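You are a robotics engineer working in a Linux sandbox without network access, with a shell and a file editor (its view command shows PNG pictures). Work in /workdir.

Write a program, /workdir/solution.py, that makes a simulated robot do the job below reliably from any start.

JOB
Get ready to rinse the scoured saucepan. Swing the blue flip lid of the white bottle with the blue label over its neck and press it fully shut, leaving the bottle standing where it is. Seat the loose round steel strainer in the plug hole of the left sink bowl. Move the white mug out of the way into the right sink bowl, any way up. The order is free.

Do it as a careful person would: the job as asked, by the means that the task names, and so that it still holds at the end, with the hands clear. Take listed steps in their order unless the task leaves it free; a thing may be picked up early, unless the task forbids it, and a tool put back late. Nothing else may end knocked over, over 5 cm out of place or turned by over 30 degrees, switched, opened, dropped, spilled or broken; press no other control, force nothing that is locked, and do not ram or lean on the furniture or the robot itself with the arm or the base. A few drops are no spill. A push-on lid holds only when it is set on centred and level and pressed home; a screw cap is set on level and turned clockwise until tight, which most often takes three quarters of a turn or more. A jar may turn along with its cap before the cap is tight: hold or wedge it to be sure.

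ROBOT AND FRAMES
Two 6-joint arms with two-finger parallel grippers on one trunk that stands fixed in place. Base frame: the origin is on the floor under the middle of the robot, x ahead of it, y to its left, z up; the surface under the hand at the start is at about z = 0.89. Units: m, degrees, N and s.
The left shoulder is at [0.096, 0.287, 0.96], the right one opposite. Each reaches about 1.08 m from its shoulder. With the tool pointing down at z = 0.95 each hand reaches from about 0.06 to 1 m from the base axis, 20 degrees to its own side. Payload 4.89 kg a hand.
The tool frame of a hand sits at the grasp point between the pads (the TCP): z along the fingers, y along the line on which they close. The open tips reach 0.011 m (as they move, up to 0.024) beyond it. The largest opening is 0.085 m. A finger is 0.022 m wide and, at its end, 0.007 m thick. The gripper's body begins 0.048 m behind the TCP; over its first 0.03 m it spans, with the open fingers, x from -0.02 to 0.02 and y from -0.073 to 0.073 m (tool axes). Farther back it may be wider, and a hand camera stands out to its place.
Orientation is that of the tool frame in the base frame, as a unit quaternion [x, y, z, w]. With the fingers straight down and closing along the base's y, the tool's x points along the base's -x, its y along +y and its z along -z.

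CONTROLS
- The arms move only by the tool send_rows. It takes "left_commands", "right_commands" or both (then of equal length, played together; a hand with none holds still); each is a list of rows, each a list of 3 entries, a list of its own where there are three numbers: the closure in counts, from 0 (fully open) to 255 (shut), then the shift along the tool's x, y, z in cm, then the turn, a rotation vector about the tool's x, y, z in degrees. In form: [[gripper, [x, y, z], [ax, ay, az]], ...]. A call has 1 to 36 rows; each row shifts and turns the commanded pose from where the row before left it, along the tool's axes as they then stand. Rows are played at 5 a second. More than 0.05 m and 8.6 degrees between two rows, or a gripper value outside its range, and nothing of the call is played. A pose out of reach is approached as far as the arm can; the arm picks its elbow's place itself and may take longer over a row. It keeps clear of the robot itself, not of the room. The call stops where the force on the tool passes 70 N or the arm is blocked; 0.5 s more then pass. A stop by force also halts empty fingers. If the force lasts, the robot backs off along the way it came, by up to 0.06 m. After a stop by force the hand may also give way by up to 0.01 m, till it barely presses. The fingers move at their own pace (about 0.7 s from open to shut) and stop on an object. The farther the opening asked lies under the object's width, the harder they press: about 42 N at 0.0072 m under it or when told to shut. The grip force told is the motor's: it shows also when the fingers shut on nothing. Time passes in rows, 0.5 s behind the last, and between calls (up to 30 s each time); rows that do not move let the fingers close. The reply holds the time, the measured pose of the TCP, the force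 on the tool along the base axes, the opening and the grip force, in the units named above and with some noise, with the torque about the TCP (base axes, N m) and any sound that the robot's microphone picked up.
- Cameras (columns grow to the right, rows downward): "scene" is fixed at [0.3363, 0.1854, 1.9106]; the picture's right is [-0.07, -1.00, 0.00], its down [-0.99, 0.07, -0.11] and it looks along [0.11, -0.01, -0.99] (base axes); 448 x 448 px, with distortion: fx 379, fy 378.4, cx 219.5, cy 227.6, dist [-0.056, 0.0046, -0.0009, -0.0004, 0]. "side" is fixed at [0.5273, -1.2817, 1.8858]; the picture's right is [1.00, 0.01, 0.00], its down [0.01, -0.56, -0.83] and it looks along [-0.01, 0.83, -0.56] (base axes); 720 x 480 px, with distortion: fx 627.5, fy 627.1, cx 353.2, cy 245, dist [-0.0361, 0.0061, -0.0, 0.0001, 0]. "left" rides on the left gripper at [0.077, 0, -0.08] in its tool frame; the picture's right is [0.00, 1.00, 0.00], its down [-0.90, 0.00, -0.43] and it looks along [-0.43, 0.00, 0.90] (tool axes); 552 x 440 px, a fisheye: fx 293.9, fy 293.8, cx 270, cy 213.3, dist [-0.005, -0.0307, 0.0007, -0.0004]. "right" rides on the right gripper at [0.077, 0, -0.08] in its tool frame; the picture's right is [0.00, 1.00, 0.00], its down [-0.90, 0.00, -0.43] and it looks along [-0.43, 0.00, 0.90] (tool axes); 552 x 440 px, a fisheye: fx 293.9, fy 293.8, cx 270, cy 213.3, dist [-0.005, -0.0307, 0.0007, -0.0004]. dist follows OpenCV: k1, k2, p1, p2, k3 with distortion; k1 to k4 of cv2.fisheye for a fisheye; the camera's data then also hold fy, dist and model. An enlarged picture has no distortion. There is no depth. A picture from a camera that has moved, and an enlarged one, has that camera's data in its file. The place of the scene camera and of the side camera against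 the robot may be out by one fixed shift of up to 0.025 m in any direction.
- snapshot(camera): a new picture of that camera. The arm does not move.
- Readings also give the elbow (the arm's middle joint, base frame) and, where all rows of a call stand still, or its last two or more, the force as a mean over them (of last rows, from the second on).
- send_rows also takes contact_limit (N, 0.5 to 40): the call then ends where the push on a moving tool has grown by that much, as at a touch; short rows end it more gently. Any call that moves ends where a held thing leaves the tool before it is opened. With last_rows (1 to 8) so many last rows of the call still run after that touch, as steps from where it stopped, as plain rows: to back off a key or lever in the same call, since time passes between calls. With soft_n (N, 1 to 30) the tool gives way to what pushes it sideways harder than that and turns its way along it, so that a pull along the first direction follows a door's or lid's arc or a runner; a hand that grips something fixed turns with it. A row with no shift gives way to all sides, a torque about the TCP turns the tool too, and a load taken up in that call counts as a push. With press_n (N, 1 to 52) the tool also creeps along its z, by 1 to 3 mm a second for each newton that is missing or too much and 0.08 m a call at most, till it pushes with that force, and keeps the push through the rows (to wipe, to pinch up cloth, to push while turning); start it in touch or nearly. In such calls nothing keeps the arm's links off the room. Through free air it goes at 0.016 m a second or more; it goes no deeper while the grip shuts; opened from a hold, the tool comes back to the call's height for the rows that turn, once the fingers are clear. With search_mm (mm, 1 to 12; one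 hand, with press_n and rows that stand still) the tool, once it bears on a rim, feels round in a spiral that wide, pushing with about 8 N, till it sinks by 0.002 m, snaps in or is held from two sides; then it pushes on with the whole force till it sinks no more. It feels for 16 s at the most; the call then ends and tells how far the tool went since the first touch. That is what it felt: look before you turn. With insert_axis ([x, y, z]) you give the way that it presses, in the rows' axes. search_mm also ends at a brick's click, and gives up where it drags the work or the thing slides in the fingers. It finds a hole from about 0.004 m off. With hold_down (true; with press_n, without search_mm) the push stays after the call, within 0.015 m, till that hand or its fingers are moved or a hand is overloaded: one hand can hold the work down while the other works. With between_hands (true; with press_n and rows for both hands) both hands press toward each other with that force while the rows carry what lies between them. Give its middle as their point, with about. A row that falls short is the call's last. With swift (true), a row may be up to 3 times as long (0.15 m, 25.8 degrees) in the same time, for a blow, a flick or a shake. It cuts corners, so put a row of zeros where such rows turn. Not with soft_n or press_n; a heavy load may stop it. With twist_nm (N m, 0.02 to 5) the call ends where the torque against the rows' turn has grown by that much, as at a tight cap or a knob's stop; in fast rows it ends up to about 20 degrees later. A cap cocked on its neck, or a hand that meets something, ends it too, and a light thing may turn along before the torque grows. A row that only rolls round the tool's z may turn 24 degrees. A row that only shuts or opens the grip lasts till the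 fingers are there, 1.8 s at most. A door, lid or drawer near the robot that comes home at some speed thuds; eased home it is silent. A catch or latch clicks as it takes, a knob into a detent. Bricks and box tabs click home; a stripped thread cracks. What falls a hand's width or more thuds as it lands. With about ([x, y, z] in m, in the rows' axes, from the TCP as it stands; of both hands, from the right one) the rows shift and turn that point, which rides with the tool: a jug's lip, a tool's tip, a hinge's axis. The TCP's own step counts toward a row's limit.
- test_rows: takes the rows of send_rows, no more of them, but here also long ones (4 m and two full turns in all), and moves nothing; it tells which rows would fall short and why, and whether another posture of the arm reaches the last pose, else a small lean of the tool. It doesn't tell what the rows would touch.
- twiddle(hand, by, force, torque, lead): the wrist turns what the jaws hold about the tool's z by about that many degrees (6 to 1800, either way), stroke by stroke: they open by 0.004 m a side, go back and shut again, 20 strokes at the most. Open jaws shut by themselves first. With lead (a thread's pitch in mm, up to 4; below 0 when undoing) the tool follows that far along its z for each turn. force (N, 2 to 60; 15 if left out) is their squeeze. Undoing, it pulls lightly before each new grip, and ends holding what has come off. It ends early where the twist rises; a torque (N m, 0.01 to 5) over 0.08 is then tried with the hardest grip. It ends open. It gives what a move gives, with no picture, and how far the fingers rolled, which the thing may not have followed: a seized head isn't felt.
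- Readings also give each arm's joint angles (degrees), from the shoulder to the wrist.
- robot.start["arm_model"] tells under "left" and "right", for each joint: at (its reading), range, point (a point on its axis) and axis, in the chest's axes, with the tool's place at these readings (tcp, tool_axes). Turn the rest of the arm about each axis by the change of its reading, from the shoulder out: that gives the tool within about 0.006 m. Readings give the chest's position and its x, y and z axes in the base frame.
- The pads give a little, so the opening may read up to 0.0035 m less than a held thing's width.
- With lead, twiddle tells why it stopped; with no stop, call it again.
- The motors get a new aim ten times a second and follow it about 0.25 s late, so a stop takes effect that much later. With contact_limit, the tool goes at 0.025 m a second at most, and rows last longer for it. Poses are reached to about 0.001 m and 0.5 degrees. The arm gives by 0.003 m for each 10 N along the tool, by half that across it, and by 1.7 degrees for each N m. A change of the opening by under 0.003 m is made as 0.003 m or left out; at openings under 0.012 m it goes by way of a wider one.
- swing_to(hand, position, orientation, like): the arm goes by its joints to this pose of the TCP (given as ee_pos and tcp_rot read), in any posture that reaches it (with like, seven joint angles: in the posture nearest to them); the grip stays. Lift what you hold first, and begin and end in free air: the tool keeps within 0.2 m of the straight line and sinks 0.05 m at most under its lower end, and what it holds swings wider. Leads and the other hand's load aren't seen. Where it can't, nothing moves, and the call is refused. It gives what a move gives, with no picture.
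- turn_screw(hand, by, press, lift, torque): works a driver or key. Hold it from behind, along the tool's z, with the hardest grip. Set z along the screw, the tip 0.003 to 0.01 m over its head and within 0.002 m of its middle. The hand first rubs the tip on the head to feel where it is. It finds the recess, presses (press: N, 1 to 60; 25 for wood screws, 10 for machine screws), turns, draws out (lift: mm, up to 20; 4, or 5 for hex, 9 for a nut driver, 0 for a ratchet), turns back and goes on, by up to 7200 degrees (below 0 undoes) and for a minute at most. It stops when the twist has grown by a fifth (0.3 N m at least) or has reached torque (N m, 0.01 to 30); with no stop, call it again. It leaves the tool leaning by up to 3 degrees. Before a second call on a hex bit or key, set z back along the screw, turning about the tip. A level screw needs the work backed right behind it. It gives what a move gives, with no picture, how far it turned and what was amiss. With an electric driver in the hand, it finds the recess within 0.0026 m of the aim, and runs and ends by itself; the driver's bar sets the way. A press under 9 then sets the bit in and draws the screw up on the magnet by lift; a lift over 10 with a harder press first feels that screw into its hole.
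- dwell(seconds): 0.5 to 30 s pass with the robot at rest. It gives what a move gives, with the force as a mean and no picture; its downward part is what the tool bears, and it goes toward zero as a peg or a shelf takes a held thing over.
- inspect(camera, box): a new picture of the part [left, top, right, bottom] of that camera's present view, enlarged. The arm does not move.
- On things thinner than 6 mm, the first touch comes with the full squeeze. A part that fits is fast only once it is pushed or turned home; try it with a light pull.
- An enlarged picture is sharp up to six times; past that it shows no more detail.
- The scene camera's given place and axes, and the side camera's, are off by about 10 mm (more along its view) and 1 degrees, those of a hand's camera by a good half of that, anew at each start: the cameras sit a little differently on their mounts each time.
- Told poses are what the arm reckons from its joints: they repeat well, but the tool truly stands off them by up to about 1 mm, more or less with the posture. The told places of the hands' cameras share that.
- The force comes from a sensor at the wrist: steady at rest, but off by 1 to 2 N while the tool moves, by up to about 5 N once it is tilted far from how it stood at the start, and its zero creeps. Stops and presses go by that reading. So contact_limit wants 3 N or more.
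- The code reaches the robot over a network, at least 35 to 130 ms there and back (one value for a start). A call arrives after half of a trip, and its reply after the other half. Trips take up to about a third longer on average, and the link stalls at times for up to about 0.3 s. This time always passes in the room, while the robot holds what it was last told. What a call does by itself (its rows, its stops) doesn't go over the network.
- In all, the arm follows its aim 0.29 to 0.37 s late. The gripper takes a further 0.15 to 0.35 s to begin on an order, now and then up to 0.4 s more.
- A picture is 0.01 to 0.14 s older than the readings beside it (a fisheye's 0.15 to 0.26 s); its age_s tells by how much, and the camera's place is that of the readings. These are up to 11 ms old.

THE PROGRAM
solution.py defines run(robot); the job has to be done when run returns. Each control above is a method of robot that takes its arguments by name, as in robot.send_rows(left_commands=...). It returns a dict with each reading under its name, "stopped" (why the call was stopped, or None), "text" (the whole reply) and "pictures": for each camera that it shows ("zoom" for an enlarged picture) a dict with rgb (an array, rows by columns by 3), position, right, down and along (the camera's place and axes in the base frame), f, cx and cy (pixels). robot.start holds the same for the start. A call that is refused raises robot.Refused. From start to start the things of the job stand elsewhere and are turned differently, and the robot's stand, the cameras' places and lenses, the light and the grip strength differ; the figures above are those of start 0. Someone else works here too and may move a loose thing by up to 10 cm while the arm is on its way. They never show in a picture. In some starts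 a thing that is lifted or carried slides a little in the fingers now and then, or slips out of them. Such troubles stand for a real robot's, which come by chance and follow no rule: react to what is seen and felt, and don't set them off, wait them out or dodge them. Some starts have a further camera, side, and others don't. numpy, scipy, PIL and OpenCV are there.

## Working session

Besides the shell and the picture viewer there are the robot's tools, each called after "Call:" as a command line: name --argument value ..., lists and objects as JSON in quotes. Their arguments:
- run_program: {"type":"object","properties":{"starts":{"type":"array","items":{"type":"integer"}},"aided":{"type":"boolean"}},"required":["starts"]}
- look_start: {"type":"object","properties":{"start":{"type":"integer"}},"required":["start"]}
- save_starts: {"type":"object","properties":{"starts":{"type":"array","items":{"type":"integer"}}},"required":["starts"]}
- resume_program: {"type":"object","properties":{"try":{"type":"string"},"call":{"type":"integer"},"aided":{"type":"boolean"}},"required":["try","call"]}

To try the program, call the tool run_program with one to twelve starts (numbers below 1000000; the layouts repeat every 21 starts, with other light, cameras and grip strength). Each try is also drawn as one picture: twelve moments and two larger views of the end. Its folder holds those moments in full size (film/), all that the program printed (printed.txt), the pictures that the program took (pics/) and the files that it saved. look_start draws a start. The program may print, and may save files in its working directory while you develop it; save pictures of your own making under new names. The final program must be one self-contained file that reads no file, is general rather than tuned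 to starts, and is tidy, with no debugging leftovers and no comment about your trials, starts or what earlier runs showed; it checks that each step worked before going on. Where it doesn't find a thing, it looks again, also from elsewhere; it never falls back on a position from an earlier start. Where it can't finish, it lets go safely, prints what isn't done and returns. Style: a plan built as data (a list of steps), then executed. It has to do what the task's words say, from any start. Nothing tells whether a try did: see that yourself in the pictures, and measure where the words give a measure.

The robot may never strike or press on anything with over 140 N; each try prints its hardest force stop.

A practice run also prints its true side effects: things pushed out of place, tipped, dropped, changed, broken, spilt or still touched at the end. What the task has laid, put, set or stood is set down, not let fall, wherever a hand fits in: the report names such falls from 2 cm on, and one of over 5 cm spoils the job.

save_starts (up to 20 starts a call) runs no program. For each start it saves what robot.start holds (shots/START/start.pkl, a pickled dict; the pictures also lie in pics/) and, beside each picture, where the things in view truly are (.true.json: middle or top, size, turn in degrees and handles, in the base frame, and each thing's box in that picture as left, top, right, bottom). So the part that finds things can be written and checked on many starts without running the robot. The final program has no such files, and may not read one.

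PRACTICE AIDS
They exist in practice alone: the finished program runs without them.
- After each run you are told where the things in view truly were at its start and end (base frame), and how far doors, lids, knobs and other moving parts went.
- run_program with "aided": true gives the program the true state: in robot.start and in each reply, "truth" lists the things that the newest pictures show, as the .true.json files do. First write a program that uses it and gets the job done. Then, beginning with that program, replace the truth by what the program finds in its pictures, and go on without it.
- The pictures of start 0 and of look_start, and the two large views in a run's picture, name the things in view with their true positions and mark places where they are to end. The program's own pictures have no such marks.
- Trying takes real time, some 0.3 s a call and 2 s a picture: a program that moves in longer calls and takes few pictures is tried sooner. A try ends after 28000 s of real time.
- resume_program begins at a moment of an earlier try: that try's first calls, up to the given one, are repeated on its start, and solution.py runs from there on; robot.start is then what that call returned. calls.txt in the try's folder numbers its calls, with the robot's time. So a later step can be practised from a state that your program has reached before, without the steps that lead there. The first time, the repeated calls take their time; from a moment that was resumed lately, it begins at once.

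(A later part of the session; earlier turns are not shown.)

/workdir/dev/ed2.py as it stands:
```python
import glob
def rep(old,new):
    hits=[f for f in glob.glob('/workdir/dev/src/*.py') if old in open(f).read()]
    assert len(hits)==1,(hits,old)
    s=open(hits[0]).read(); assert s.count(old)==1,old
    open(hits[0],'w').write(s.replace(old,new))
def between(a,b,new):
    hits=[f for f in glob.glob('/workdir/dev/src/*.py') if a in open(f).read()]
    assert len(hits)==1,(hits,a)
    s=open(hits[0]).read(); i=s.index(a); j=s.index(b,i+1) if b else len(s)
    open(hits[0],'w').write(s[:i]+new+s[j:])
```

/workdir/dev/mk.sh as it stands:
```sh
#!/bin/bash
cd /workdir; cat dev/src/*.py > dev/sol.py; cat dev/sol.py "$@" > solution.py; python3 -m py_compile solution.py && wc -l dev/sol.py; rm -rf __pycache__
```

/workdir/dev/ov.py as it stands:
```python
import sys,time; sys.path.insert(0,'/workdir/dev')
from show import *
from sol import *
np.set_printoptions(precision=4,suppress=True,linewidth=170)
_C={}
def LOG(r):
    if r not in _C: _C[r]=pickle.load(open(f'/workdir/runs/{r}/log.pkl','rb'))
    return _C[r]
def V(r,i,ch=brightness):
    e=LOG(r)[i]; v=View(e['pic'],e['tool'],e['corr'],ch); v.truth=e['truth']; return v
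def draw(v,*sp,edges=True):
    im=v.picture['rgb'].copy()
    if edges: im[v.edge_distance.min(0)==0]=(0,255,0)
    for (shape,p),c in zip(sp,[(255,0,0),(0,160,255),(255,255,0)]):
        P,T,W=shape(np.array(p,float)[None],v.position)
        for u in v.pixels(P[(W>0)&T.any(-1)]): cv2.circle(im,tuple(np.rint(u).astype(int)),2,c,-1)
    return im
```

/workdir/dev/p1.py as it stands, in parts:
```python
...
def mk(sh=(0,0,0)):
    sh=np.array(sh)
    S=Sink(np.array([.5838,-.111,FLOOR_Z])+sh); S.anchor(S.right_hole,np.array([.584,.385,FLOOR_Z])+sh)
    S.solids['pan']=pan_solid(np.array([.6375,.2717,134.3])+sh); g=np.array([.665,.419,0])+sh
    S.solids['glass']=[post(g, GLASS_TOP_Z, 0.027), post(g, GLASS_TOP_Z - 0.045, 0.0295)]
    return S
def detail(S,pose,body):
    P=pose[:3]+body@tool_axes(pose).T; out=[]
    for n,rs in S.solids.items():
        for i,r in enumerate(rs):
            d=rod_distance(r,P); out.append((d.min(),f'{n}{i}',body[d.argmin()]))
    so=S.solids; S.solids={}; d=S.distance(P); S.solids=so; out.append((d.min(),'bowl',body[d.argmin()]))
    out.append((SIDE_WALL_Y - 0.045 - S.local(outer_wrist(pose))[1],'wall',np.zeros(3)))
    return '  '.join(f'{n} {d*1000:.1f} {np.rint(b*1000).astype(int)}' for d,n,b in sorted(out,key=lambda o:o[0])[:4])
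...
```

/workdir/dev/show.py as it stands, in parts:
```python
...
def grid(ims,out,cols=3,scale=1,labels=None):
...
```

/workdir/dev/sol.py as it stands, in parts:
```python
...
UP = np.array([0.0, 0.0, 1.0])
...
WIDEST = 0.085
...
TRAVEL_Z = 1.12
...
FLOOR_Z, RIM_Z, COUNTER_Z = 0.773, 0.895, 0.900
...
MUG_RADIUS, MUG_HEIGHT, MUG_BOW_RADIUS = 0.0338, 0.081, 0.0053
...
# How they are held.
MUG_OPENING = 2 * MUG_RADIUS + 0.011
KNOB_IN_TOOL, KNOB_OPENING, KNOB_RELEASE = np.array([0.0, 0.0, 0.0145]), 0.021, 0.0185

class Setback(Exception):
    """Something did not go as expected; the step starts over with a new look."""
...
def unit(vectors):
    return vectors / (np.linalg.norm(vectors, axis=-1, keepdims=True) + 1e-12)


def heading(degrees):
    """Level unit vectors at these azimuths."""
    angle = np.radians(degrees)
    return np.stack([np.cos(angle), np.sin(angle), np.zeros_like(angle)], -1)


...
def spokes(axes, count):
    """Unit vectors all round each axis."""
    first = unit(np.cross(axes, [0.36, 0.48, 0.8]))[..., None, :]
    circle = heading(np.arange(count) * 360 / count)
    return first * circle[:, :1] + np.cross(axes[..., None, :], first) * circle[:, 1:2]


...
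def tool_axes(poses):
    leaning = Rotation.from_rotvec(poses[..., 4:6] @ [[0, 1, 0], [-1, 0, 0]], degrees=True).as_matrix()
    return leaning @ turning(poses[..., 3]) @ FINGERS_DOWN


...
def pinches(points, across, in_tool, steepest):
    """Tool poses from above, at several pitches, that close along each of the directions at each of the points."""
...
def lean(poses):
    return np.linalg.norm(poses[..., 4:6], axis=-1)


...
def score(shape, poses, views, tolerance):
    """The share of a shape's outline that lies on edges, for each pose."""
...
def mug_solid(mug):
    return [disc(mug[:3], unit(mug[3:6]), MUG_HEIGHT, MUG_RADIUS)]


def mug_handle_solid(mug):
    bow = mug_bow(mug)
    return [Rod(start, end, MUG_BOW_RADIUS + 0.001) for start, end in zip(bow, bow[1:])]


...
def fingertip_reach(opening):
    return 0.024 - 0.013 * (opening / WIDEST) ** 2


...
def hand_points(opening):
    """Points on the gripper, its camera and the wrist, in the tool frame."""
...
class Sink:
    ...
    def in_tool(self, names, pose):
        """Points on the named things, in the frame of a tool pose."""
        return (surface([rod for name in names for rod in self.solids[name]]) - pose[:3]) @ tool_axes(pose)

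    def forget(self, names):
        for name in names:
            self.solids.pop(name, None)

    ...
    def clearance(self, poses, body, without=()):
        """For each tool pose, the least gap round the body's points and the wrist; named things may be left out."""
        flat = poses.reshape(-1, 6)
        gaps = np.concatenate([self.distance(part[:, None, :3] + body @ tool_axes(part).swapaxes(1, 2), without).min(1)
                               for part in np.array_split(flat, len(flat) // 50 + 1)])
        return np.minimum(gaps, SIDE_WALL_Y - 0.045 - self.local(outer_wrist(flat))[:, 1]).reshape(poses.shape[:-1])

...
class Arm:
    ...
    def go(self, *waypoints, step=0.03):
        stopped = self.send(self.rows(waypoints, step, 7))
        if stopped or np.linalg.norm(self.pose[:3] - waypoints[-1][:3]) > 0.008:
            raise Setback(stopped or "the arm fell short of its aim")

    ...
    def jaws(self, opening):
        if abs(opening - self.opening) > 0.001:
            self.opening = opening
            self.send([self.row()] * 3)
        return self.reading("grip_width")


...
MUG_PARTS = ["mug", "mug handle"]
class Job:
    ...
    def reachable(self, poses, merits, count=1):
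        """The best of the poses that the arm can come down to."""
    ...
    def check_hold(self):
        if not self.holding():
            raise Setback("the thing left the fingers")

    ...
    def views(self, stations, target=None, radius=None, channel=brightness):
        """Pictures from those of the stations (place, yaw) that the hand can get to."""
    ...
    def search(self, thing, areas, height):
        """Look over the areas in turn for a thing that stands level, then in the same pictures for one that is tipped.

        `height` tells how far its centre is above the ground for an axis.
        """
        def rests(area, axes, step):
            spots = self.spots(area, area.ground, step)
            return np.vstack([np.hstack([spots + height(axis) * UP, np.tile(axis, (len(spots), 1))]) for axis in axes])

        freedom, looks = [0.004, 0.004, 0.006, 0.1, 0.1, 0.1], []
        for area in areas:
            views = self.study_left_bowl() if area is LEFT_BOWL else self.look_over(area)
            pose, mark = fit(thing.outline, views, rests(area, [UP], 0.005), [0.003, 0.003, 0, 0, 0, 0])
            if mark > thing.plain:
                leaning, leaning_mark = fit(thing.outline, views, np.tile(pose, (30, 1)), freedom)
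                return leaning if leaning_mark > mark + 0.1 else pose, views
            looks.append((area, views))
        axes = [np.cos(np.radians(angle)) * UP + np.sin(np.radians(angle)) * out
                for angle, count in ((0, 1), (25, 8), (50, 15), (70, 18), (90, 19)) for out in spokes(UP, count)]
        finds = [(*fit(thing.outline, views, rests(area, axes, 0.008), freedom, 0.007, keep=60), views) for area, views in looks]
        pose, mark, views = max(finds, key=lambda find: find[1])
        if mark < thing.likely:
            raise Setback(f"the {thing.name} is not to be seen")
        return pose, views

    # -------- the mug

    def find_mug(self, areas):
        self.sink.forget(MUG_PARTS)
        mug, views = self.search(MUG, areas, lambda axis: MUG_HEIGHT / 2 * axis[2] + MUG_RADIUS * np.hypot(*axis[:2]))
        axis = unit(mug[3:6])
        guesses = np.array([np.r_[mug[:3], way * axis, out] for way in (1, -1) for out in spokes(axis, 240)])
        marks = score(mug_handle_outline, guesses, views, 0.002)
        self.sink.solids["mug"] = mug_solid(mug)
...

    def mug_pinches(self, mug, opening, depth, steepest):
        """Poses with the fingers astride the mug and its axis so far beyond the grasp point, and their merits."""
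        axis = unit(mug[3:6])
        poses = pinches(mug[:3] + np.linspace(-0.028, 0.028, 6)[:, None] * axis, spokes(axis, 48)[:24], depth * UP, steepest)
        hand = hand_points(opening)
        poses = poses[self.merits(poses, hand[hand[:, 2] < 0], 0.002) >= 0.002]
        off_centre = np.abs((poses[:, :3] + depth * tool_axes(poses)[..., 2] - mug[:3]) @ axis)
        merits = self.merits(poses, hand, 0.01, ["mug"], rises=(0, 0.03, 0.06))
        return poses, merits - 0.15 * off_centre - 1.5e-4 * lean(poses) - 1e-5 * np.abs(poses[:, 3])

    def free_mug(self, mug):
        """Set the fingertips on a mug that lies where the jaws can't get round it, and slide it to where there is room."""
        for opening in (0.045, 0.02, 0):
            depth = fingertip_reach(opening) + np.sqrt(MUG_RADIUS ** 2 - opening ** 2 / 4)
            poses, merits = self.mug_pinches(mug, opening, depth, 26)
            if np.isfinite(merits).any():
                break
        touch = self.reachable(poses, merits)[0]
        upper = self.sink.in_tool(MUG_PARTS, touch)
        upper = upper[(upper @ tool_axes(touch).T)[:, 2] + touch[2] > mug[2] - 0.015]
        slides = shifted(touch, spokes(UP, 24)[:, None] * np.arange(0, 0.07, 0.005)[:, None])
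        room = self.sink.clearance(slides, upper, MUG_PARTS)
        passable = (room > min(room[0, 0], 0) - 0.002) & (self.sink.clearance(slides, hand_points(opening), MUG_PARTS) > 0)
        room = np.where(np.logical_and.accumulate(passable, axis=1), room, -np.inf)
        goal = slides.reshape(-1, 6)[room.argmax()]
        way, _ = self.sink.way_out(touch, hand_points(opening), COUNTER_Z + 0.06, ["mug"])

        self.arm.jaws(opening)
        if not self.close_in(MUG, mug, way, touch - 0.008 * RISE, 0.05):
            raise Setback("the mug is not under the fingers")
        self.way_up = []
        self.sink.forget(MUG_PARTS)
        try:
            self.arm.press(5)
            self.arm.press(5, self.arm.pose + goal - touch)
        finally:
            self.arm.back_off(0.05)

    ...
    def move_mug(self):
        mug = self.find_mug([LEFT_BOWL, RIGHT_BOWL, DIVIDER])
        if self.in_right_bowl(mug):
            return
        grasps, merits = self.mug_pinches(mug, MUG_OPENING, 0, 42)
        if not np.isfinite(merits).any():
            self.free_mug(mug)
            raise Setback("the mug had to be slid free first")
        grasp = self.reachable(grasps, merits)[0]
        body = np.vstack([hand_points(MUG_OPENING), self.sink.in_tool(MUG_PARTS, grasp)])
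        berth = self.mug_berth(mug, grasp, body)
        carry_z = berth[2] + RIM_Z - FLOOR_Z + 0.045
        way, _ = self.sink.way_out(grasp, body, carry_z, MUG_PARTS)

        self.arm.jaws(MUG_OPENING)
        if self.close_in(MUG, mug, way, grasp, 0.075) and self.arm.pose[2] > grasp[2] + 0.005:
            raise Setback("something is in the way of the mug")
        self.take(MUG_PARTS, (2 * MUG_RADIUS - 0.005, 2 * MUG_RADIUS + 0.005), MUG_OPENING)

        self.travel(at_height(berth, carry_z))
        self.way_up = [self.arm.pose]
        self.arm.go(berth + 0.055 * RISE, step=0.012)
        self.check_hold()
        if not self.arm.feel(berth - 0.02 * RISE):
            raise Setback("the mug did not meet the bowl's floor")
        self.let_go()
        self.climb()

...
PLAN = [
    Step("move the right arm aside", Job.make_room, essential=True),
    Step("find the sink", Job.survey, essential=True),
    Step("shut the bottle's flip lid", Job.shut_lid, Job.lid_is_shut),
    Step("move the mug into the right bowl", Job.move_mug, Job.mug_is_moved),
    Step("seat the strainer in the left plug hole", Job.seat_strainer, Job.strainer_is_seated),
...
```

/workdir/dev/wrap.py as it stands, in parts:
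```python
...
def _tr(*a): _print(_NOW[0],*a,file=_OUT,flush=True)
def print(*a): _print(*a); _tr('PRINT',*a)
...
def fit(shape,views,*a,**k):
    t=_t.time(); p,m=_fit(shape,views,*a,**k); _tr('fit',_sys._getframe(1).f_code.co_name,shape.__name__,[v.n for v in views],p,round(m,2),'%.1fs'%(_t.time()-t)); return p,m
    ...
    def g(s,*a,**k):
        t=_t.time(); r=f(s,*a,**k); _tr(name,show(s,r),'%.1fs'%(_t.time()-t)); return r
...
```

View /workdir/runs/018_start19/film.png

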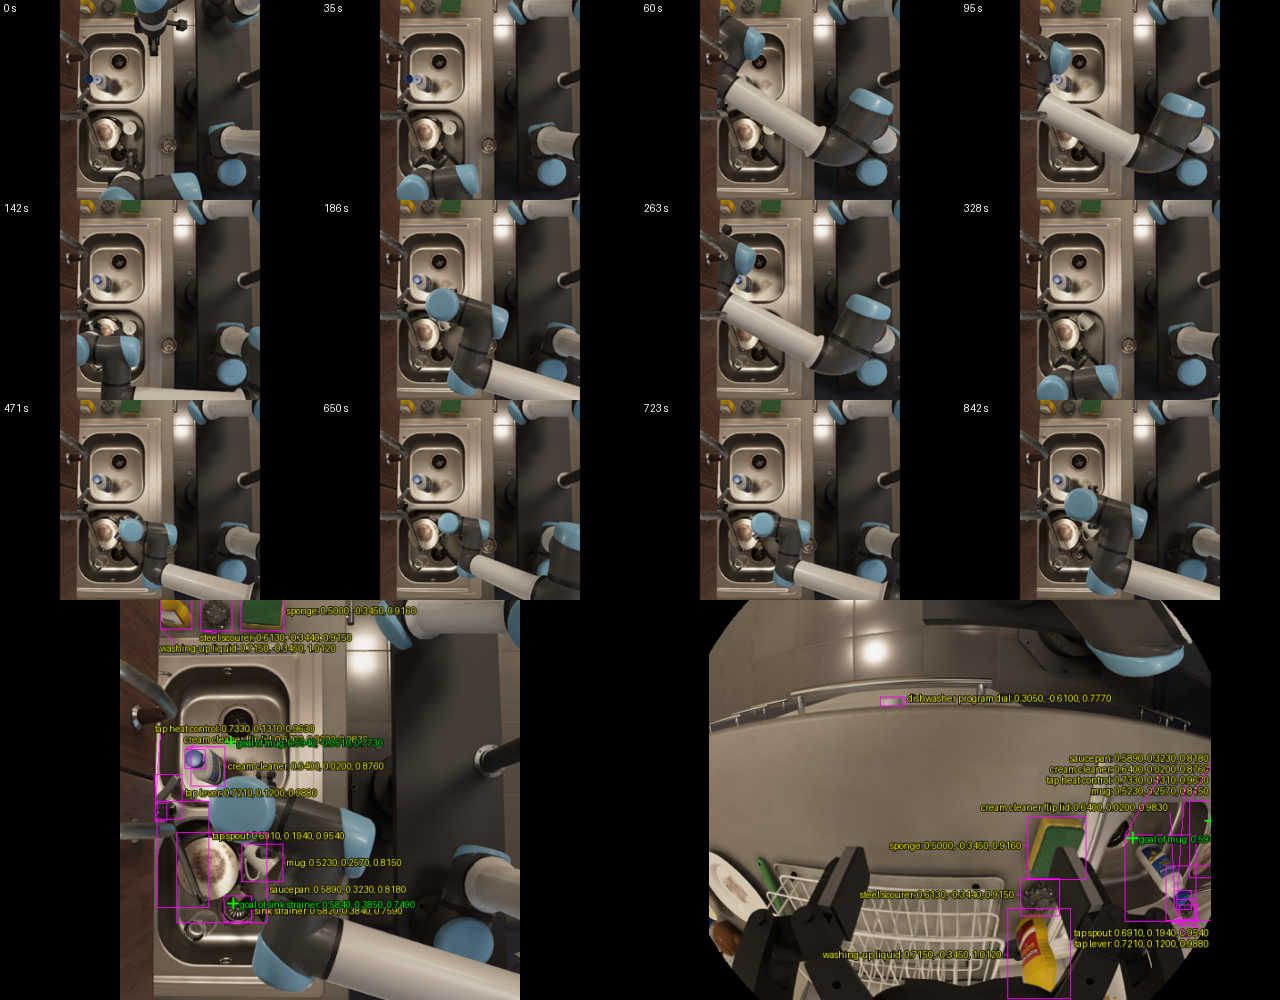

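```bash
cd /workdir; grep -v "study_left\|sight_hole" runs/018_start19/trace.txt | sed -n 70,110p | cut -c1-200; cat dev/show.py | head -40; cat dev/p1.py; cat dev/p3.py
cat > dev/v16.py <<'E'
from ov import *
r='018_start19'
ims=[V(r,i).picture['rgb'] for i in (21,22,23,57,58,59)]
grid(ims,3,'/workdir/dev/a.png')
E
grep -n "def grid" -A8 dev/show.py
```

```text
641.1 fit confirm mug_outline [56] [ 0.5187  0.2306  0.8095 -0.6821  0.7134  0.0432] 0.54 0.2s
645.9     [0.5112 0.2298 0.8543] w 0.0451 [-0.9, 0.0, 2.3] {'contact_limit': 3.5} TOUCH 
647.1     [0.5109 0.2298 0.8543] w 0.0451 [-0.9, 0.0, 2.0] {'contact_limit': 3.5} TOUCH 
648.8     [0.5108 0.2303 0.8542] w 0.0451 [-1.7, 0.0, 4.3] {'press_n': 5}  
650.4     [0.5053 0.233  0.8551] w 0.0441 [11.9, 3.8, 5.6] {'press_n': 5}  
652.0     [0.4952 0.2264 0.9014] w 0.0447 [-1.2, -0.9, 0.9]    mug [0.529, 0.243, 0.818] y43 t89
652.0 PRINT move the mug into the right bowl: the mug had to be slid free first
670.5 fit search mug_outline [57, 58, 59] [0.6676 0.4218 0.8135 0.     0.     1.    ] 0.21 0.5s
686.2 fit search mug_outline [60, 61, 62] [ 0.5563 -0.1104  0.8135  0.      0.      1.    ] 0.3 0.7s
701.2 fit search mug_outline [63, 64] [0.5147 0.1497 0.9355 0.     0.     1.    ] 0.16 0.4s
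701.2 fit search mug_outline [57, 58, 59] [ 0.5182  0.2329  0.8089 -0.712   0.7445  0.0383] 0.58 5.3s
701.2 fit search mug_outline [60, 61, 62] [ 0.496  -0.0002  0.8116 -1.0153  0.0262 -0.0301] 0.31 5.2s
701.2 fit search mug_outline [63, 64] [ 0.4645  0.1687  0.9448 -1.1336 -0.005   0.3188] 0.45 1.3s
701.2 reachable [  0.5095   0.2324   0.8542 -46.5903  -6.0671  -5.7393] 10.7s
701.2 way_out (array([  0.5095,   0.2324,   0.8692, -46.5903,  -6.0671,  -5.7393]), array([0.    , 0.    , 0.0908, 0.    , 0.    , 0.    ]), 0.0104) 0.6s
725.8 fit confirm mug_outline [65] [ 0.518   0.2322  0.8089 -0.712   0.7445  0.0383] 0.65 0.2s
730.4     [0.5098 0.2318 0.8548] w 0.0447 [0.2, -0.6, 1.4] {'contact_limit': 3.5} TOUCH 
731.6     [0.5102 0.2321 0.8545] w 0.0451 [-0.4, -0.5, 1.5] {'contact_limit': 3.5} TOUCH 
733.4     [0.5102 0.2318 0.8541] w 0.0456 [-0.4, 0.3, 5.8] {'press_n': 5}  
735.5     [0.5002 0.246  0.8542] w 0.0447 [6.9, -2.2, 4.8] {'press_n': 5}   mug [0.523, 0.255, 0.815] y46 t89
737.2     [0.4919 0.2417 0.9025] w 0.0447 [-0.9, -0.1, 1.4]    mug [0.523, 0.257, 0.815] y47 t90
737.2 PRINT move the mug into the right bowl: the mug had to be slid free first
755.7 fit search strainer_outline [66, 67, 68] [0.587  0.3892 0.7935 0.     0.     1.    ] 0.15 0.5s
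768.8 fit search strainer_outline [69, 70] [0.3227 0.3167 0.9205 0.     0.     1.    ] 0.53 0.6s
768.8 fit search strainer_outline [69, 70] [0.3248 0.317  0.9225 0.0065 0.06   1.0988] 0.56 0.3s
768.8 way_out (array([0.5835, 0.3834, 0.7845, 0.    , 0.    , 0.    ]), array([ 0.    ,  0.03  ,  0.1105,  0.    , -0.    , -7.95  ]), 0.0038) 0.1s
768.8 reachable [  0.58     0.3864   0.7832  44.7829 -14.2947  12.4503] 3.2s
768.8 way_out (array([  0.58  ,   0.3864,   0.7982,  44.7829, -14.2947,  12.4503]), array([ 0.0069,  0.0166,  0.1618,  0.    , -1.8254, -4.4069]), 0.0038) 0.5s
768.8 way_out (array([  0.5805,   0.3865,   0.7983,  44.952 , -11.9231,  12.5231]), array([ 0.0069,  0.0166,  0.1617,  0.    , -1.8254, -4.4069]), 0.0038) 0.5s
768.8 way_out (array([  0.5802,   0.3865,   0.7983,  41.7718, -13.2949,  12.7076]), array([ 0.0069,  0.0166,  0.1617,  0.    , -1.8254, -4.4069]), 0.0038) 0.5s
768.8 way_out (array([  0.5799,   0.3863,   0.7982,  44.2918, -14.7018,  11.9138]), array([ 0.0069,  0.0166,  0.1618,  0.    , -1.8254, -4.4069]), 0.0038) 0.5s
768.8 reachable [  0.3191   0.3198   0.9342  44.7829 -14.2947  12.4503] 2.5s
768.8 way_out (array([  0.3191,   0.3198,   0.9492,  44.7829, -14.2947,  12.4503]), array([0.   , 0.   , 0.025, 0.   , 0.   , 0.   ]), 0.012) 0.5s
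783.1 fit confirm strainer_outline [71] [0.325  0.3171 0.9205 0.     0.     1.    ] 0.68 0.2s
787.5     [0.3213 0.3195 0.9338] w 0.0212 [0.2, -0.5, 1.5] {'contact_limit': 3.5} TOUCH 
788.6     [0.3212 0.3199 0.9329] w 0.0212 [0.3, -1.0, 2.7] {'contact_limit': 3.5} TOUCH 
792.8     [0.3211 0.3201 0.9745] w 0.0137 [0.3, -1.3, 0.5]    strainer [0.325, 0.317, 0.951] y-90 t0
797.9     [0.5872 0.4031 0.9614] w 0.0137 [-0.6, -0.6, 0.5]    strainer [0.592, 0.402, 0.938] y-89 t5
804.7     [0.5862 0.4033 0.8123] w 0.0137 [-0.4, -0.6, 0.7] {'contact_limit': 3.5}   strainer [0.591, 0.402, 0.789] y-89 t5
805.7 fit strainer_in_hand strainer_outline [72] [ 0.5916  0.4008  0.7988 -0.068  -0.0735  1.    ] 0.39 0.2s
811.4     [0.5781 0.3879 0.7821] w 0.0137 [0.2, -0.6, 1.7] {'contact_limit': 3.5} TOUCH  strainer [0.582, 0.385, 0.759] y-90 t0
import sys,pickle,cv2,numpy as np
def grid(ims,out,cols=3,scale=1,labels=None):
    ims=[cv2.resize(np.ascontiguousarray(i),None,fx=scale,fy=scale,interpolation=cv2.INTER_CUBIC if scale>1 else cv2.INTER_AREA) for i in ims]
    ims=[i if i.ndim==3 else np.dstack([i]*3) for i in ims]
    h=max(i.shape[0] for i in ims); w=max(i.shape[1] for i in ims)
    M=np.zeros(((len(ims)+cols-1)//cols*h,cols*w,3),np.uint8)
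    for k,i in enumerate(ims):
        M[k//cols*h:k//cols*h+i.shape[0],k%cols*w:k%cols*w+i.shape[1]]=i
        cv2.putText(M,str(labels[k] if labels else k),(k%cols*w+3,k//cols*h+14),0,0.5,(255,255,0),1)
    cv2.imwrite(out,M[...,::-1])
if __name__=='__main__':
    L=pickle.load(open(sys.argv[1]+'/log.pkl','rb'))
    I=[i for i,e in enumerate(L) if e['tag'] in sys.argv[5:] or str(i) in sys.argv[5:] or len(sys.argv)==5]
    grid([L[i]['pic']['rgb'] for i in I],sys.argv[2],int(sys.argv[3]),float(sys.argv[4]),[f"{i} {L[i]['cam']} {L[i]['tag']}" for i in I])
import sys,time; sys.path.insert(0,'dev')
from sol import *
np.set_printoptions(precision=4,suppress=True,linewidth=190)
def mk(sh=(0,0,0)):
    sh=np.array(sh)
    S=Sink(np.array([.5838,-.111,FLOOR_Z])+sh); S.anchor(S.right_hole,np.array([.584,.385,FLOOR_Z])+sh)
    S.solids['pan']=pan_solid(np.array([.6375,.2717,134.3])+sh); g=np.array([.665,.419,0])+sh
    S.solids['glass']=[post(g, GLASS_TOP_Z, 0.027), post(g, GLASS_TOP_Z - 0.045, 0.0295)]
    return S
def detail(S,pose,body):
    P=pose[:3]+body@tool_axes(pose).T; out=[]
    for n,rs in S.solids.items():
        for i,r in enumerate(rs):
            d=rod_distance(r,P); out.append((d.min(),f'{n}{i}',body[d.argmin()]))
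    so=S.solids; S.solids={}; d=S.distance(P); S.solids=so; out.append((d.min(),'bowl',body[d.argmin()]))
    out.append((SIDE_WALL_Y - 0.045 - S.local(outer_wrist(pose))[1],'wall',np.zeros(3)))
    return '  '.join(f'{n} {d*1000:.1f} {np.rint(b*1000).astype(int)}' for d,n,b in sorted(out,key=lambda o:o[0])[:4])
if __name__=='__main__':
  S=mk(); seat=np.r_[S.left_hole+(STRAINER_HEIGHT-HOLE_DEPTH)*UP,UP]; hand=hand_points(.0185)
  for o in [(44.5,-13.5,12.2),(50,-10.3,12.3),(66,2.4,9.5),(75,0,0)]:
    pose=tool_pose(seat[:3],tool_axes(np.r_[0,0,0,o]),[0,0,.0175]); print(pose); print('   seat',detail(S,pose,hand[hand[:,2]<-.01]))
    rim=(surface(strainer_solid(seat))-pose[:3])@tool_axes(pose); B=np.vstack([hand,rim])
    way,g=S.way_out(pose,B,.96)
    for p in [*way[:3],*np.linspace(way[3],way[4],5)]: print('  ',round(p[2]-pose[2],3),detail(S,p,B))
from p1 import *
class A:
    def reaches(s,*a): return True
rng=np.random.default_rng(0)
for sh in [(0,0,0),(-.05,0,0),(-.05,.05,0)]:
    S=mk(sh); J=Job.__new__(Job); J.sink=S; J.arm=A()
    for k in range(2):
        if k: S.anchor(S.right_hole,S.left_hole+[-.001,-.001,0])
        t=time.time(); p,way=J.plan_seating(); hand=hand_points(KNOB_RELEASE); B=np.vstack([hand,(surface(strainer_solid(J.seat()))-p[:3])@tool_axes(p)])
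        print(p,way[-1]-p,time.time()-t); print('   ',detail(S,p,hand[hand[:,2]<-.01])); print('   ',detail(S,way[3],B))
    mug=np.r_[np.array([.5133,.2415,.8135])+sh,0,0,1,heading(102.)]; S.solids['mug']=mug_solid(mug); S.solids['mug handle']=mug_handle_solid(mug)
    t=time.time(); G,m=J.mug_pinches(mug[:6],MUG_OPENING,0,42); g=G[m.argmax()]; S.forget(['mug']); print('mug',g,detail(S,g,hand_points(MUG_OPENING)),time.time()-t)
2:def grid(ims,out,cols=3,scale=1,labels=None):
3-    ims=[cv2.resize(np.ascontiguousarray(i),None,fx=scale,fy=scale,interpolation=cv2.INTER_CUBIC if scale>1 else cv2.INTER_AREA) for i in ims]
4-    ims=[i if i.ndim==3 else np.dstack([i]*3) for i in ims]
5-    h=max(i.shape[0] for i in ims); w=max(i.shape[1] for i in ims)
6-    M=np.zeros(((len(ims)+cols-1)//cols*h,cols*w,3),np.uint8)
7-    for k,i in enumerate(ims):
8-        M[k//cols*h:k//cols*h+i.shape[0],k%cols*w:k%cols*w+i.shape[1]]=i
9-        cv2.putText(M,str(labels[k] if labels else k),(k%cols*w+3,k//cols*h+14),0,0.5,(255,255,0),1)
10-    cv2.imwrite(out,M[...,::-1])
```

```bash
cd /workdir/dev; cat > v16.py <<'E'
from ov import *
r='018_start19'
I=(21,22,23,57,58,59)
P={21:[0.5387,0.2084,0.8087,-0.7569,0.7474,0],57:[0.5182,0.2329,0.8089,-0.712,0.7445,0.0383]}
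ims=[draw(V(r,i),(mug_outline,P[21 if i<30 else 57]),edges=False) for i in I]
grid(ims,'/workdir/dev/a.png',3,0.9,I)
E
python3 v16.py
```

```text
(no output)
```

View /workdir/dev/a.png

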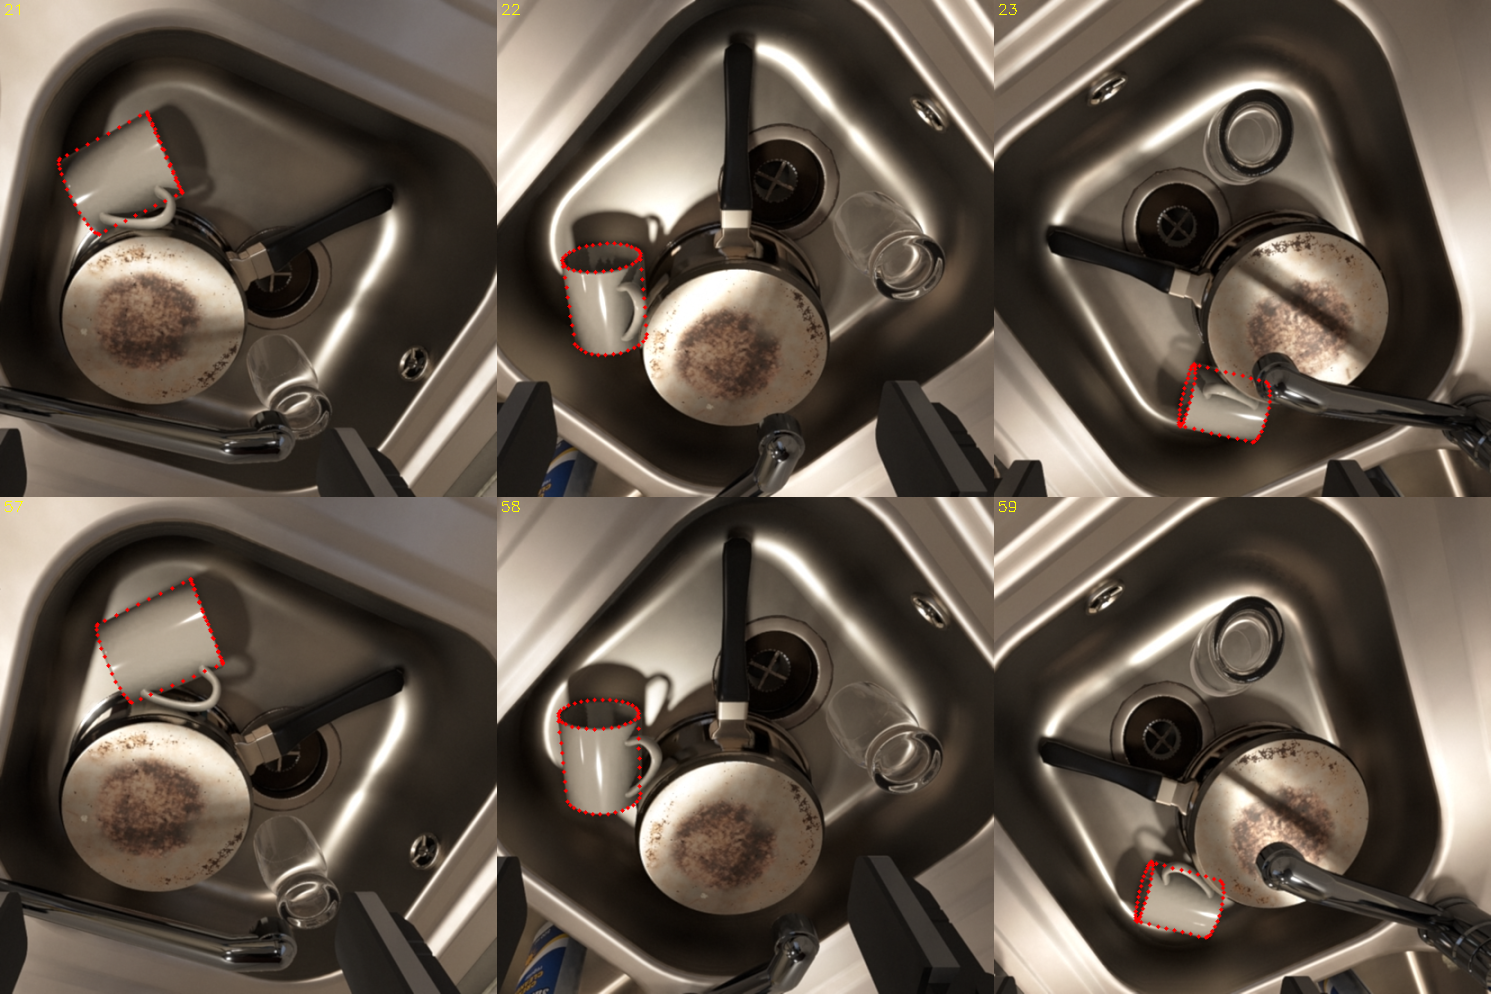

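```bash
cd /workdir/dev; python3 - <<'E'
from ed2 import *
rep('''MUG_OPENING = 2 * MUG_RADIUS + 0.011
''','''Grip = namedtuple("Grip", "width opening depth endwise")  # depth: how far the mug's axis is beyond the grasp point
MUG_GRIPS = [Grip(2 * MUG_RADIUS, 2 * MUG_RADIUS + 0.011, 0, False), Grip(MUG_HEIGHT, WIDEST, 0.014, True),
             Grip(2 * MUG_RADIUS, 2 * MUG_RADIUS + 0.007, 0.008, False), Grip(MUG_HEIGHT, WIDEST, 0.028, True)]
''')
between('''    def mug_pinches(self''','''        upper = self.sink.in_tool''','''    def mug_pinch(self, mug, grips, steepest):
        """The first of the grips for which the hand has room at the mug, and the best pose for it; else Nones."""
        axis = unit(mug[3:6])
        for grip in grips:
            hand = hand_points(grip.opening)
            along, across = (np.zeros(1), axis[None]) if grip.endwise else (np.linspace(-0.028, 0.028, 6), spokes(axis, 48)[:24])
            poses = pinches(mug[:3] + along[:, None] * axis, across, grip.depth * UP, steepest)
            poses = poses[self.merits(poses, hand[hand[:, 2] < 0], 0.002) >= 0.002]
            off_centre = np.abs((poses[:, :3] + grip.depth * tool_axes(poses)[..., 2] - mug[:3]) @ axis)
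            merits = self.merits(poses, hand, 0.01, ["mug"], rises=(0, 0.03, 0.06))
            if np.isfinite(merits).any():
                return grip, self.reachable(poses, merits - 0.15 * off_centre - 1.5e-4 * lean(poses) - 1e-5 * np.abs(poses[:, 3]))[0]
        return None, None

    def free_mug(self, mug):
        """Set the fingertips on a mug that lies where the jaws can't get round it, and slide it to where there is room."""
        grip, touch = self.mug_pinch(mug, [Grip(gap, gap, fingertip_reach(gap) + np.sqrt(MUG_RADIUS ** 2 - gap ** 2 / 4), False)
                                           for gap in (0.045, 0.02, 0)], 26)
        if grip is None:
            raise Setback("the hand does not get at the mug")
        hand = hand_points(grip.opening)
''')
rep('(self.sink.clearance(slides, hand_points(opening), MUG_PARTS) > 0)','(self.sink.clearance(slides, hand, MUG_PARTS) > 0)')
rep('''touch, hand_points(opening), COUNTER_Z + 0.06, ["mug"])

        self.arm.jaws(opening)''','''touch, hand, COUNTER_Z + 0.06, ["mug"])

        self.arm.jaws(grip.opening)''')
between('''        grasps, merits = self.mug_pinches(mug, MUG_OPENING''','''        berth = self.mug_berth''','''        grip, grasp = self.mug_pinch(mug, MUG_GRIPS, 42)
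        if grip is None:
            self.free_mug(mug)
            raise Setback("the mug had to be slid free first")
        body = np.vstack([hand_points(grip.opening), self.sink.in_tool(MUG_PARTS, grasp)])
''')
rep('self.arm.jaws(MUG_OPENING)','self.arm.jaws(grip.opening)')
rep('(2 * MUG_RADIUS - 0.005, 2 * MUG_RADIUS + 0.005), MUG_OPENING)','(grip.width - 0.005, grip.width + 0.005), grip.opening)')
between('''        pose, mark, views = max(finds''','''    # -------- the mug''','''        for pose, mark, views in sorted(finds, key=lambda find: -find[1]):
            if mark > thing.likely:
                stations = [(np.r_[pose[:2], TRAVEL_Z] - 0.07 * heading(yaw), yaw) for yaw in (-100, -20, 60)]
                closer = self.views(stations, pose[:3], 0.11)
                pose, _ = fit(thing.outline, views + closer, np.tile(pose, (10, 1)), freedom / 3, 0.003)
                if score(thing.outline, pose[None], closer, 0.001)[0] > thing.likely:
                    return pose, views + closer
        raise Setback(f"the {thing.name} is not to be seen")

''')
rep('freedom, looks = [0.004, 0.004, 0.006, 0.1, 0.1, 0.1], []','freedom, looks = np.array([0.004, 0.004, 0.006, 0.1, 0.1, 0.1]), []')
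rep('''
        `height` tells how far its centre is above the ground for an axis.
''','''
        A tipped find has to show in new pictures too. `height` tells how far the centre is above the ground for an axis.
''')
E
./mk.sh dev/wrap.py; cd ..; cat > dev/p4.py <<'E'
from p1 import *
import scipy; print(scipy.__version__)
class A:
    def reaches(s,*a): return True
S=mk(); J=Job.__new__(Job); J.sink=S; J.arm=A()
def test(mug):
    S.solids['mug']=mug_solid(mug); S.solids['mug handle']=mug_handle_solid(mug)
    t=time.time(); g,p=J.mug_pinch(mug[:6],MUG_GRIPS,42); S.forget(['mug'])
    print(mug[:6],g and MUG_GRIPS.index(g),p,g and detail(S,p,hand_points(g.opening)),'%.1f'%(time.time()-t))
ax=unit(np.array([.7569,-.7474,0]))
for c,e in (([0.5387,0.2084,0.8087],50),([0.5243,0.2244,0.8088],45),([0.5182,0.2329,0.8089],35)):
    test(np.r_[c,ax,heading(45.)*np.cos(np.radians(e))+UP*np.sin(np.radians(e))])
test(np.r_[.5133,.2415,.8135,0,0,1,heading(102.)])
S.solids['mug']=mug_solid(np.r_[.5133,.2415,.8135,0,0,1]); print(J.mug_pinch(np.r_[.5133,.2415,.8135,0,0,1],MUG_GRIPS[1:2],42))
E
python3 dev/p4.py; nproc
```

```text
1208 dev/sol.py
1.16.1
[ 0.5387  0.2084  0.8087  0.7116 -0.7026  0.    ] None None None 0.8
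[ 0.5243  0.2244  0.8088  0.7116 -0.7026  0.    ] 3 [ 0.5243  0.2244  0.8368 45.3618 -0.     -0.    ] bowl 9.5 [ 14 -75 -36]  pan0 14.2 [-20 -50 -29]  mug handle4 16.2 [-11  42  -4]  mug handle0 17.7 [-11 -42  -4] 0.8
[ 0.5182  0.2329  0.8089  0.7116 -0.7026  0.    ] 3 [ 0.5182  0.2329  0.8369 45.3618 -0.     -0.    ] pan0 12.6 [-20 -58 -29]  bowl 17.8 [ 14  75 -36]  mug handle4 19.4 [-11  42   4]  mug handle0 21.0 [-11 -42   4] 0.8
[0.5133 0.2415 0.8135 0.     0.     1.    ] 0 [  0.5133   0.2415   0.8303 -21.8699  -0.      -0.    ] mug handle0 6.6 [ 11  39 -10]  pan0 6.8 [-20  54 -27]  bowl 8.0 [ 14 -72 -34]  mug handle1 11.8 [11 47  5] 1.2
(None, None)
2
```

```bash
cd /workdir/dev; python3 - <<'E'
from ed2 import *
rep('hand[hand[:, 2] < 0], 0.002) >= 0.002]','hand[hand[:, 2] < 0], 0.002) > 0.0015]')
E
./mk.sh dev/wrap.py; cd ..; python3 dev/p4.py; cat > dev/x2.py <<'E'

PLAN[2:3]=[]
PLAN[3:4]=[]
E
dev/mk.sh dev/wrap.py dev/x2.py
```

```text
1208 dev/sol.py
1.16.1
[ 0.5387  0.2084  0.8087  0.7116 -0.7026  0.    ] 3 [ 0.5441  0.2139  0.8356 45.3618 11.242  11.3849] pan0 1.7 [-20 -42 -29]  tap1 2.8 [ -39    1 -220]  bowl 6.6 [ 14 -75 -36]  mug handle4 9.7 [-11  42  -4] 0.8
[ 0.5243  0.2244  0.8088  0.7116 -0.7026  0.    ] 1 [ 0.5243  0.2244  0.8228 45.3618 -0.     -0.    ] bowl 8.1 [ 14 -75 -36]  pan0 13.7 [-20 -50 -29]  mug handle4 16.0 [-11  42 -11]  mug handle0 17.7 [-20 -42 -29] 0.4
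[ 0.5182  0.2329  0.8089  0.7116 -0.7026  0.    ] 1 [ 0.5182  0.2329  0.8229 45.3618 -0.     -0.    ] bowl 10.9 [ 86 -14 -83]  pan0 11.9 [-20 -58 -29]  mug handle4 19.5 [-11  42 -11]  mug handle0 21.0 [-11 -42 -11] 0.4
[0.5133 0.2415 0.8135 0.     0.     1.    ] 0 [  0.5133   0.2415   0.8303 -21.8699  -0.      -0.    ] mug handle0 6.6 [ 11  39 -10]  pan0 6.8 [-20  54 -27]  bowl 8.0 [ 14 -72 -34]  mug handle1 11.8 [11 47  5] 1.2
(None, None)
1208 dev/sol.py
```

Call:
resume_program --try "017_start19" --call 114 --aided true

```text
start 19: the program ran to its end; ended at 411 s after 140 calls; force stops 0; side effects: none; picture: runs/019_start19/film.png
truly, at the start (base frame, m): cream cleaner flip lid middle [0.673, 0.02, 0.995], turned to 120.0 degrees (shut 0.0, open 150.0); sink strainer middle [0.325, 0.318, 0.91], turned -90.0 degrees; left plug hole top [0.584, 0.385, 0.749], turned -90.0 degrees; mug middle [0.51, 0.258, 0.813], turned 102.0 degrees; right sink bowl top [0.594, -0.051, 0.773], turned -90.0 degrees; tap spout middle [0.691, 0.194, 0.954], turned to 0.0 degrees (shut 0.0, open 113.0); sponge middle [0.5, -0.345, 0.916]; tap lever middle [0.721, 0.12, 0.988], turned to -0.0 degrees (shut 0.0, open 24.0); cream cleaner middle [0.64, 0.02, 0.876], turned -90.0 degrees
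truly, at the end (base frame, m): cream cleaner flip lid middle [0.64, 0.02, 0.983], turned to -0.0 degrees (shut 0.0, open 150.0); sink strainer middle [0.325, 0.318, 0.91], turned -90.0 degrees; left plug hole top [0.584, 0.385, 0.749], turned -90.0 degrees; mug middle [0.582, 0.015, 0.8], turned 23.0 degrees; right sink bowl top [0.594, -0.051, 0.773], turned -90.0 degrees; tap spout middle [0.691, 0.194, 0.954], turned to 0.0 degrees (shut 0.0, open 113.0); tap lever middle [0.721, 0.12, 0.988], turned to -0.0 degrees (shut 0.0, open 24.0); sponge middle [0.5, -0.345, 0.916]; tap heat control middle [0.733, 0.131, 0.963], turned to 45.0 degrees (shut 45.0, open -45.0); cream cleaner middle [0.64, 0.02, 0.876], turned -90.0 degrees; saucepan middle [0.589, 0.323, 0.818], turned 134.0 degrees; dishwasher program dial middle [0.305, -0.61, 0.777], turned to 0.0 degrees (shut 0.0, open 240.0); steel scourer middle [0.613, -0.344, 0.915]; washing-up liquid middle [0.715, -0.345, 1.012], turned -15.0 degrees
truly, parts that move: cream cleaner flip lid turns from 0 (shut) to 150 (open) degrees: 120 at the start, 0 to 120 on the way, -0 at the end; tap spout turns from 0 (shut) to 113 (open) degrees: 0 at the start, 0 to 0 on the way, 0 at the end; tap lever turns from 0 (shut) to 24 (open) degrees: -0 at the start, -0 to -0 on the way, -0 at the end; tap heat control turns from 45 (shut) to -45 (open) degrees: 45 at the start, 45 to 45 on the way, 45 at the end; dishwasher program dial turns from 0 (shut) to 240 (open) degrees: 0 at the start, 0 to 0 on the way, 0 at the end; soap pump slides from 0 (shut) to 13 (open) mm: -0 at the start, -0 to -0 on the way, -0 at the end
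All done.
```

```bash
cd /workdir; grep -v "study_left\|sight_hole" runs/019_start19/trace.txt | sed -n 5,70p | cut -c1-220
```

```text
269.0 fit search mug_outline [13, 14, 15] [0.6645 0.4231 0.8135 0.     0.     1.    ] 0.27 0.4s
284.3 fit search mug_outline [16, 17, 18] [ 0.5608 -0.1095  0.8135  0.      0.      1.    ] 0.3 0.7s
299.2 fit search mug_outline [19, 20] [0.5989 0.1841 0.9355 0.     0.     1.    ] 0.18 0.3s
299.2 fit search mug_outline [13, 14, 15] [ 0.5389  0.2081  0.808  -0.6595  0.6379  0.0024] 0.58 4.7s
299.2 fit search mug_outline [16, 17, 18] [ 0.4814 -0.0931  0.8087 -1.0772 -0.0209  0.0581] 0.34 4.9s
299.2 fit search mug_outline [19, 20] [ 0.466   0.1713  0.937  -1.0069 -0.0192  0.3629] 0.45 1.1s
327.6 fit search mug_outline [13, 14, 15, 21, 22, 23] [ 0.5391  0.2083  0.8084 -0.6732  0.6507 -0.0047] 0.53 0.6s
327.6 reachable [ 0.5417  0.2112  0.8361 45.9548  5.3538  5.9514] 1.5s
327.6 reachable [ 0.5197 -0.0056  0.8345 15.9548  7.6122  2.4772] 1.1s
327.6 way_out (array([ 0.5417,  0.2112,  0.8511, 45.9548,  5.3538,  5.9514]), array([-0.0166,  0.0069,  0.1504,  0.    ,  4.4069, -1.8254]), -0.0007) 0.7s
336.6 fit confirm mug_outline [24] [ 0.5384  0.2085  0.8084 -0.6732  0.6507 -0.0047] 0.4 0.2s
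343.8     [0.5419 0.2113 0.8352] w 0.0853 [-0.5, -0.3, 1.3] {'contact_limit': 3.5}  
350.8     [0.5242 0.2179 1.002 ] w 0.0808 [-0.9, 0.2, -1.7]    mug [0.527, 0.224, 0.987] y38 t84
355.1     [ 0.5196 -0.0054  1.0015] w 0.0808 [-0.3, 0.2, -1.5]    mug [0.526, -0.003, 0.978] y12 t88
357.9     [ 0.5192 -0.0048  0.8891] w 0.0808 [-1.0, -0.2, -1.7]    mug [0.525, -0.002, 0.865] y12 t87
363.5     [ 0.52   -0.0048  0.846 ] w 0.0808 [-0.3, -0.5, -0.6] {'contact_limit': 3.5} TOUCH  mug [0.526, -0.002, 0.822] y12 t87
364.7     [ 0.5199 -0.0047  0.846 ] w 0.0808 [-0.6, -0.7, -0.4] {'contact_limit': 3.5} TOUCH 
366.4     [ 0.5199 -0.0047  0.8461] w 0.0853 [-0.5, -0.4, 1.7]    mug [0.527, 0.0, 0.821] y15 t89
370.4     [ 0.5194 -0.0048  1.0009] w 0.0853 [-0.2, -0.5, 0.6]    mug [0.582, 0.015, 0.8] y23 t89
384.4 fit search mug_outline [25, 26, 27] [ 0.5609 -0.1089  0.8135  0.      0.      1.    ] 0.3 0.6s
384.4 fit search mug_outline [25, 26, 27] [ 0.5677  0.0087  0.8096 -0.3592  0.8397  0.0249] 0.58 4.6s
407.5 fit search mug_outline [25, 26, 27, 28, 29, 30] [ 0.5682  0.0085  0.8093 -0.3631  0.8498  0.0212] 0.6 0.6s
411.4 PRINT All done.
411.4 real 293.0865309238434 cpu 29.869688739
```

View /workdir/runs/019_start19/film.png

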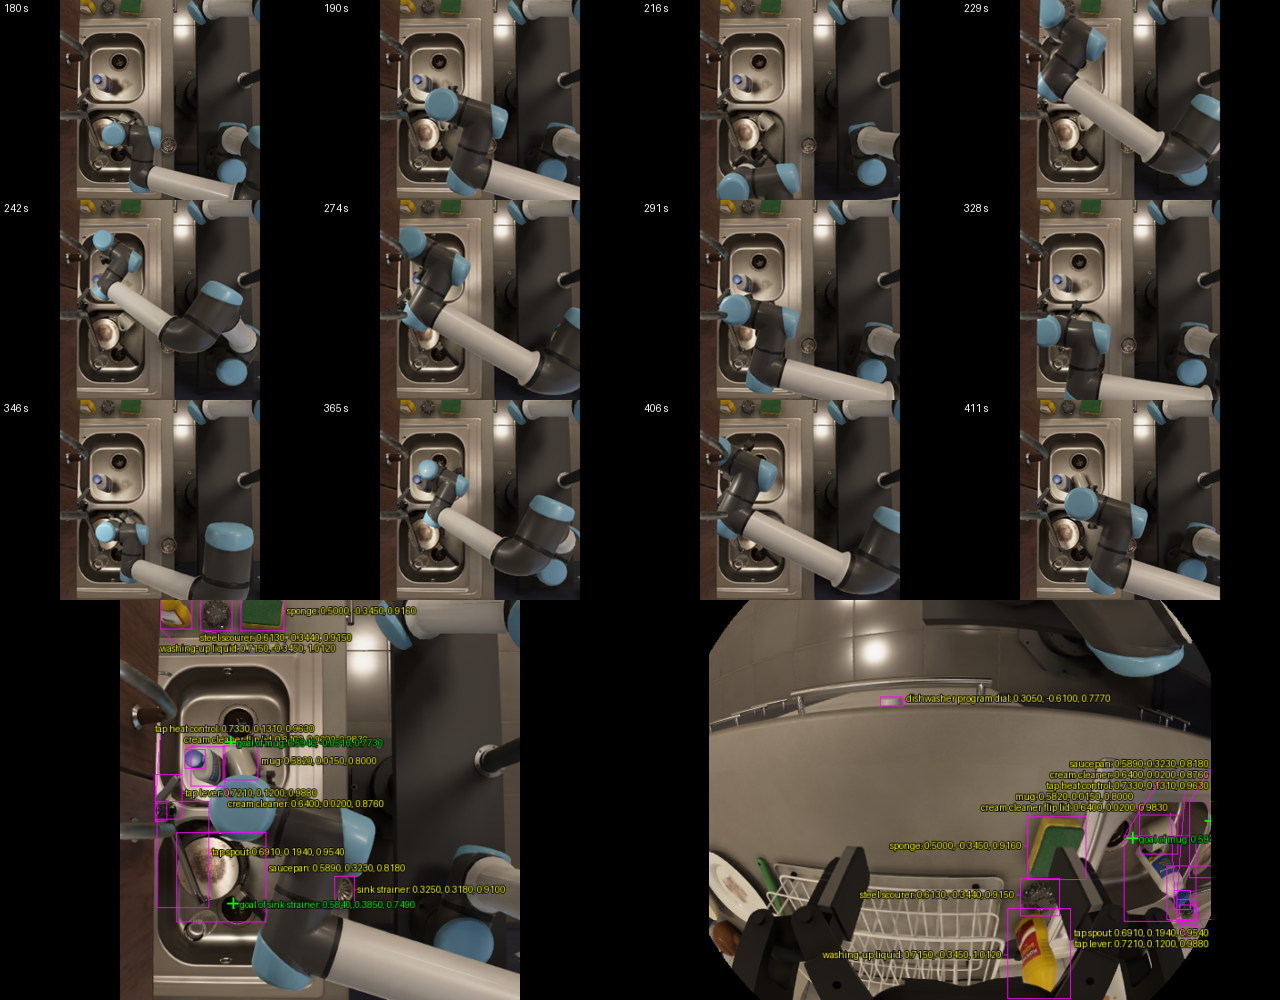

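```bash
cd /workdir; cat > dev/x2.py <<'E'

PLAN[2:3]=[]
_dropped=set(); _take=Job.take
def _t2(s,parts,*a):
    _take(s,parts,*a)
    if parts[0] in _dropped: return
    _dropped.add(parts[0])
    g=np.random.default_rng(int(abs(s.camera.correction[0])*1e9)+len(_dropped))
    p=s.arm.pose
    if parts[0]=='mug':
        q=p+[0,-g.uniform(0,.11),0,0,*g.normal(size=2)*7]; q[2]+=.01
    else:
        f=g.uniform(0.1,1); q=p.copy(); q[:2]+=f*(s.sink.left_hole[:2]+[0,.018]-p[:2])
    s.arm.go(q,step=.015); _tr('DROP',parts[0],q); s.arm.jaws(WIDEST if parts[0]=='mug' else .022); s.arm.jaws(0); s.check_hold()
Job.take=_t2
E
dev/mk.sh dev/wrap.py dev/x2.py
```

```text
1208 dev/sol.py
```

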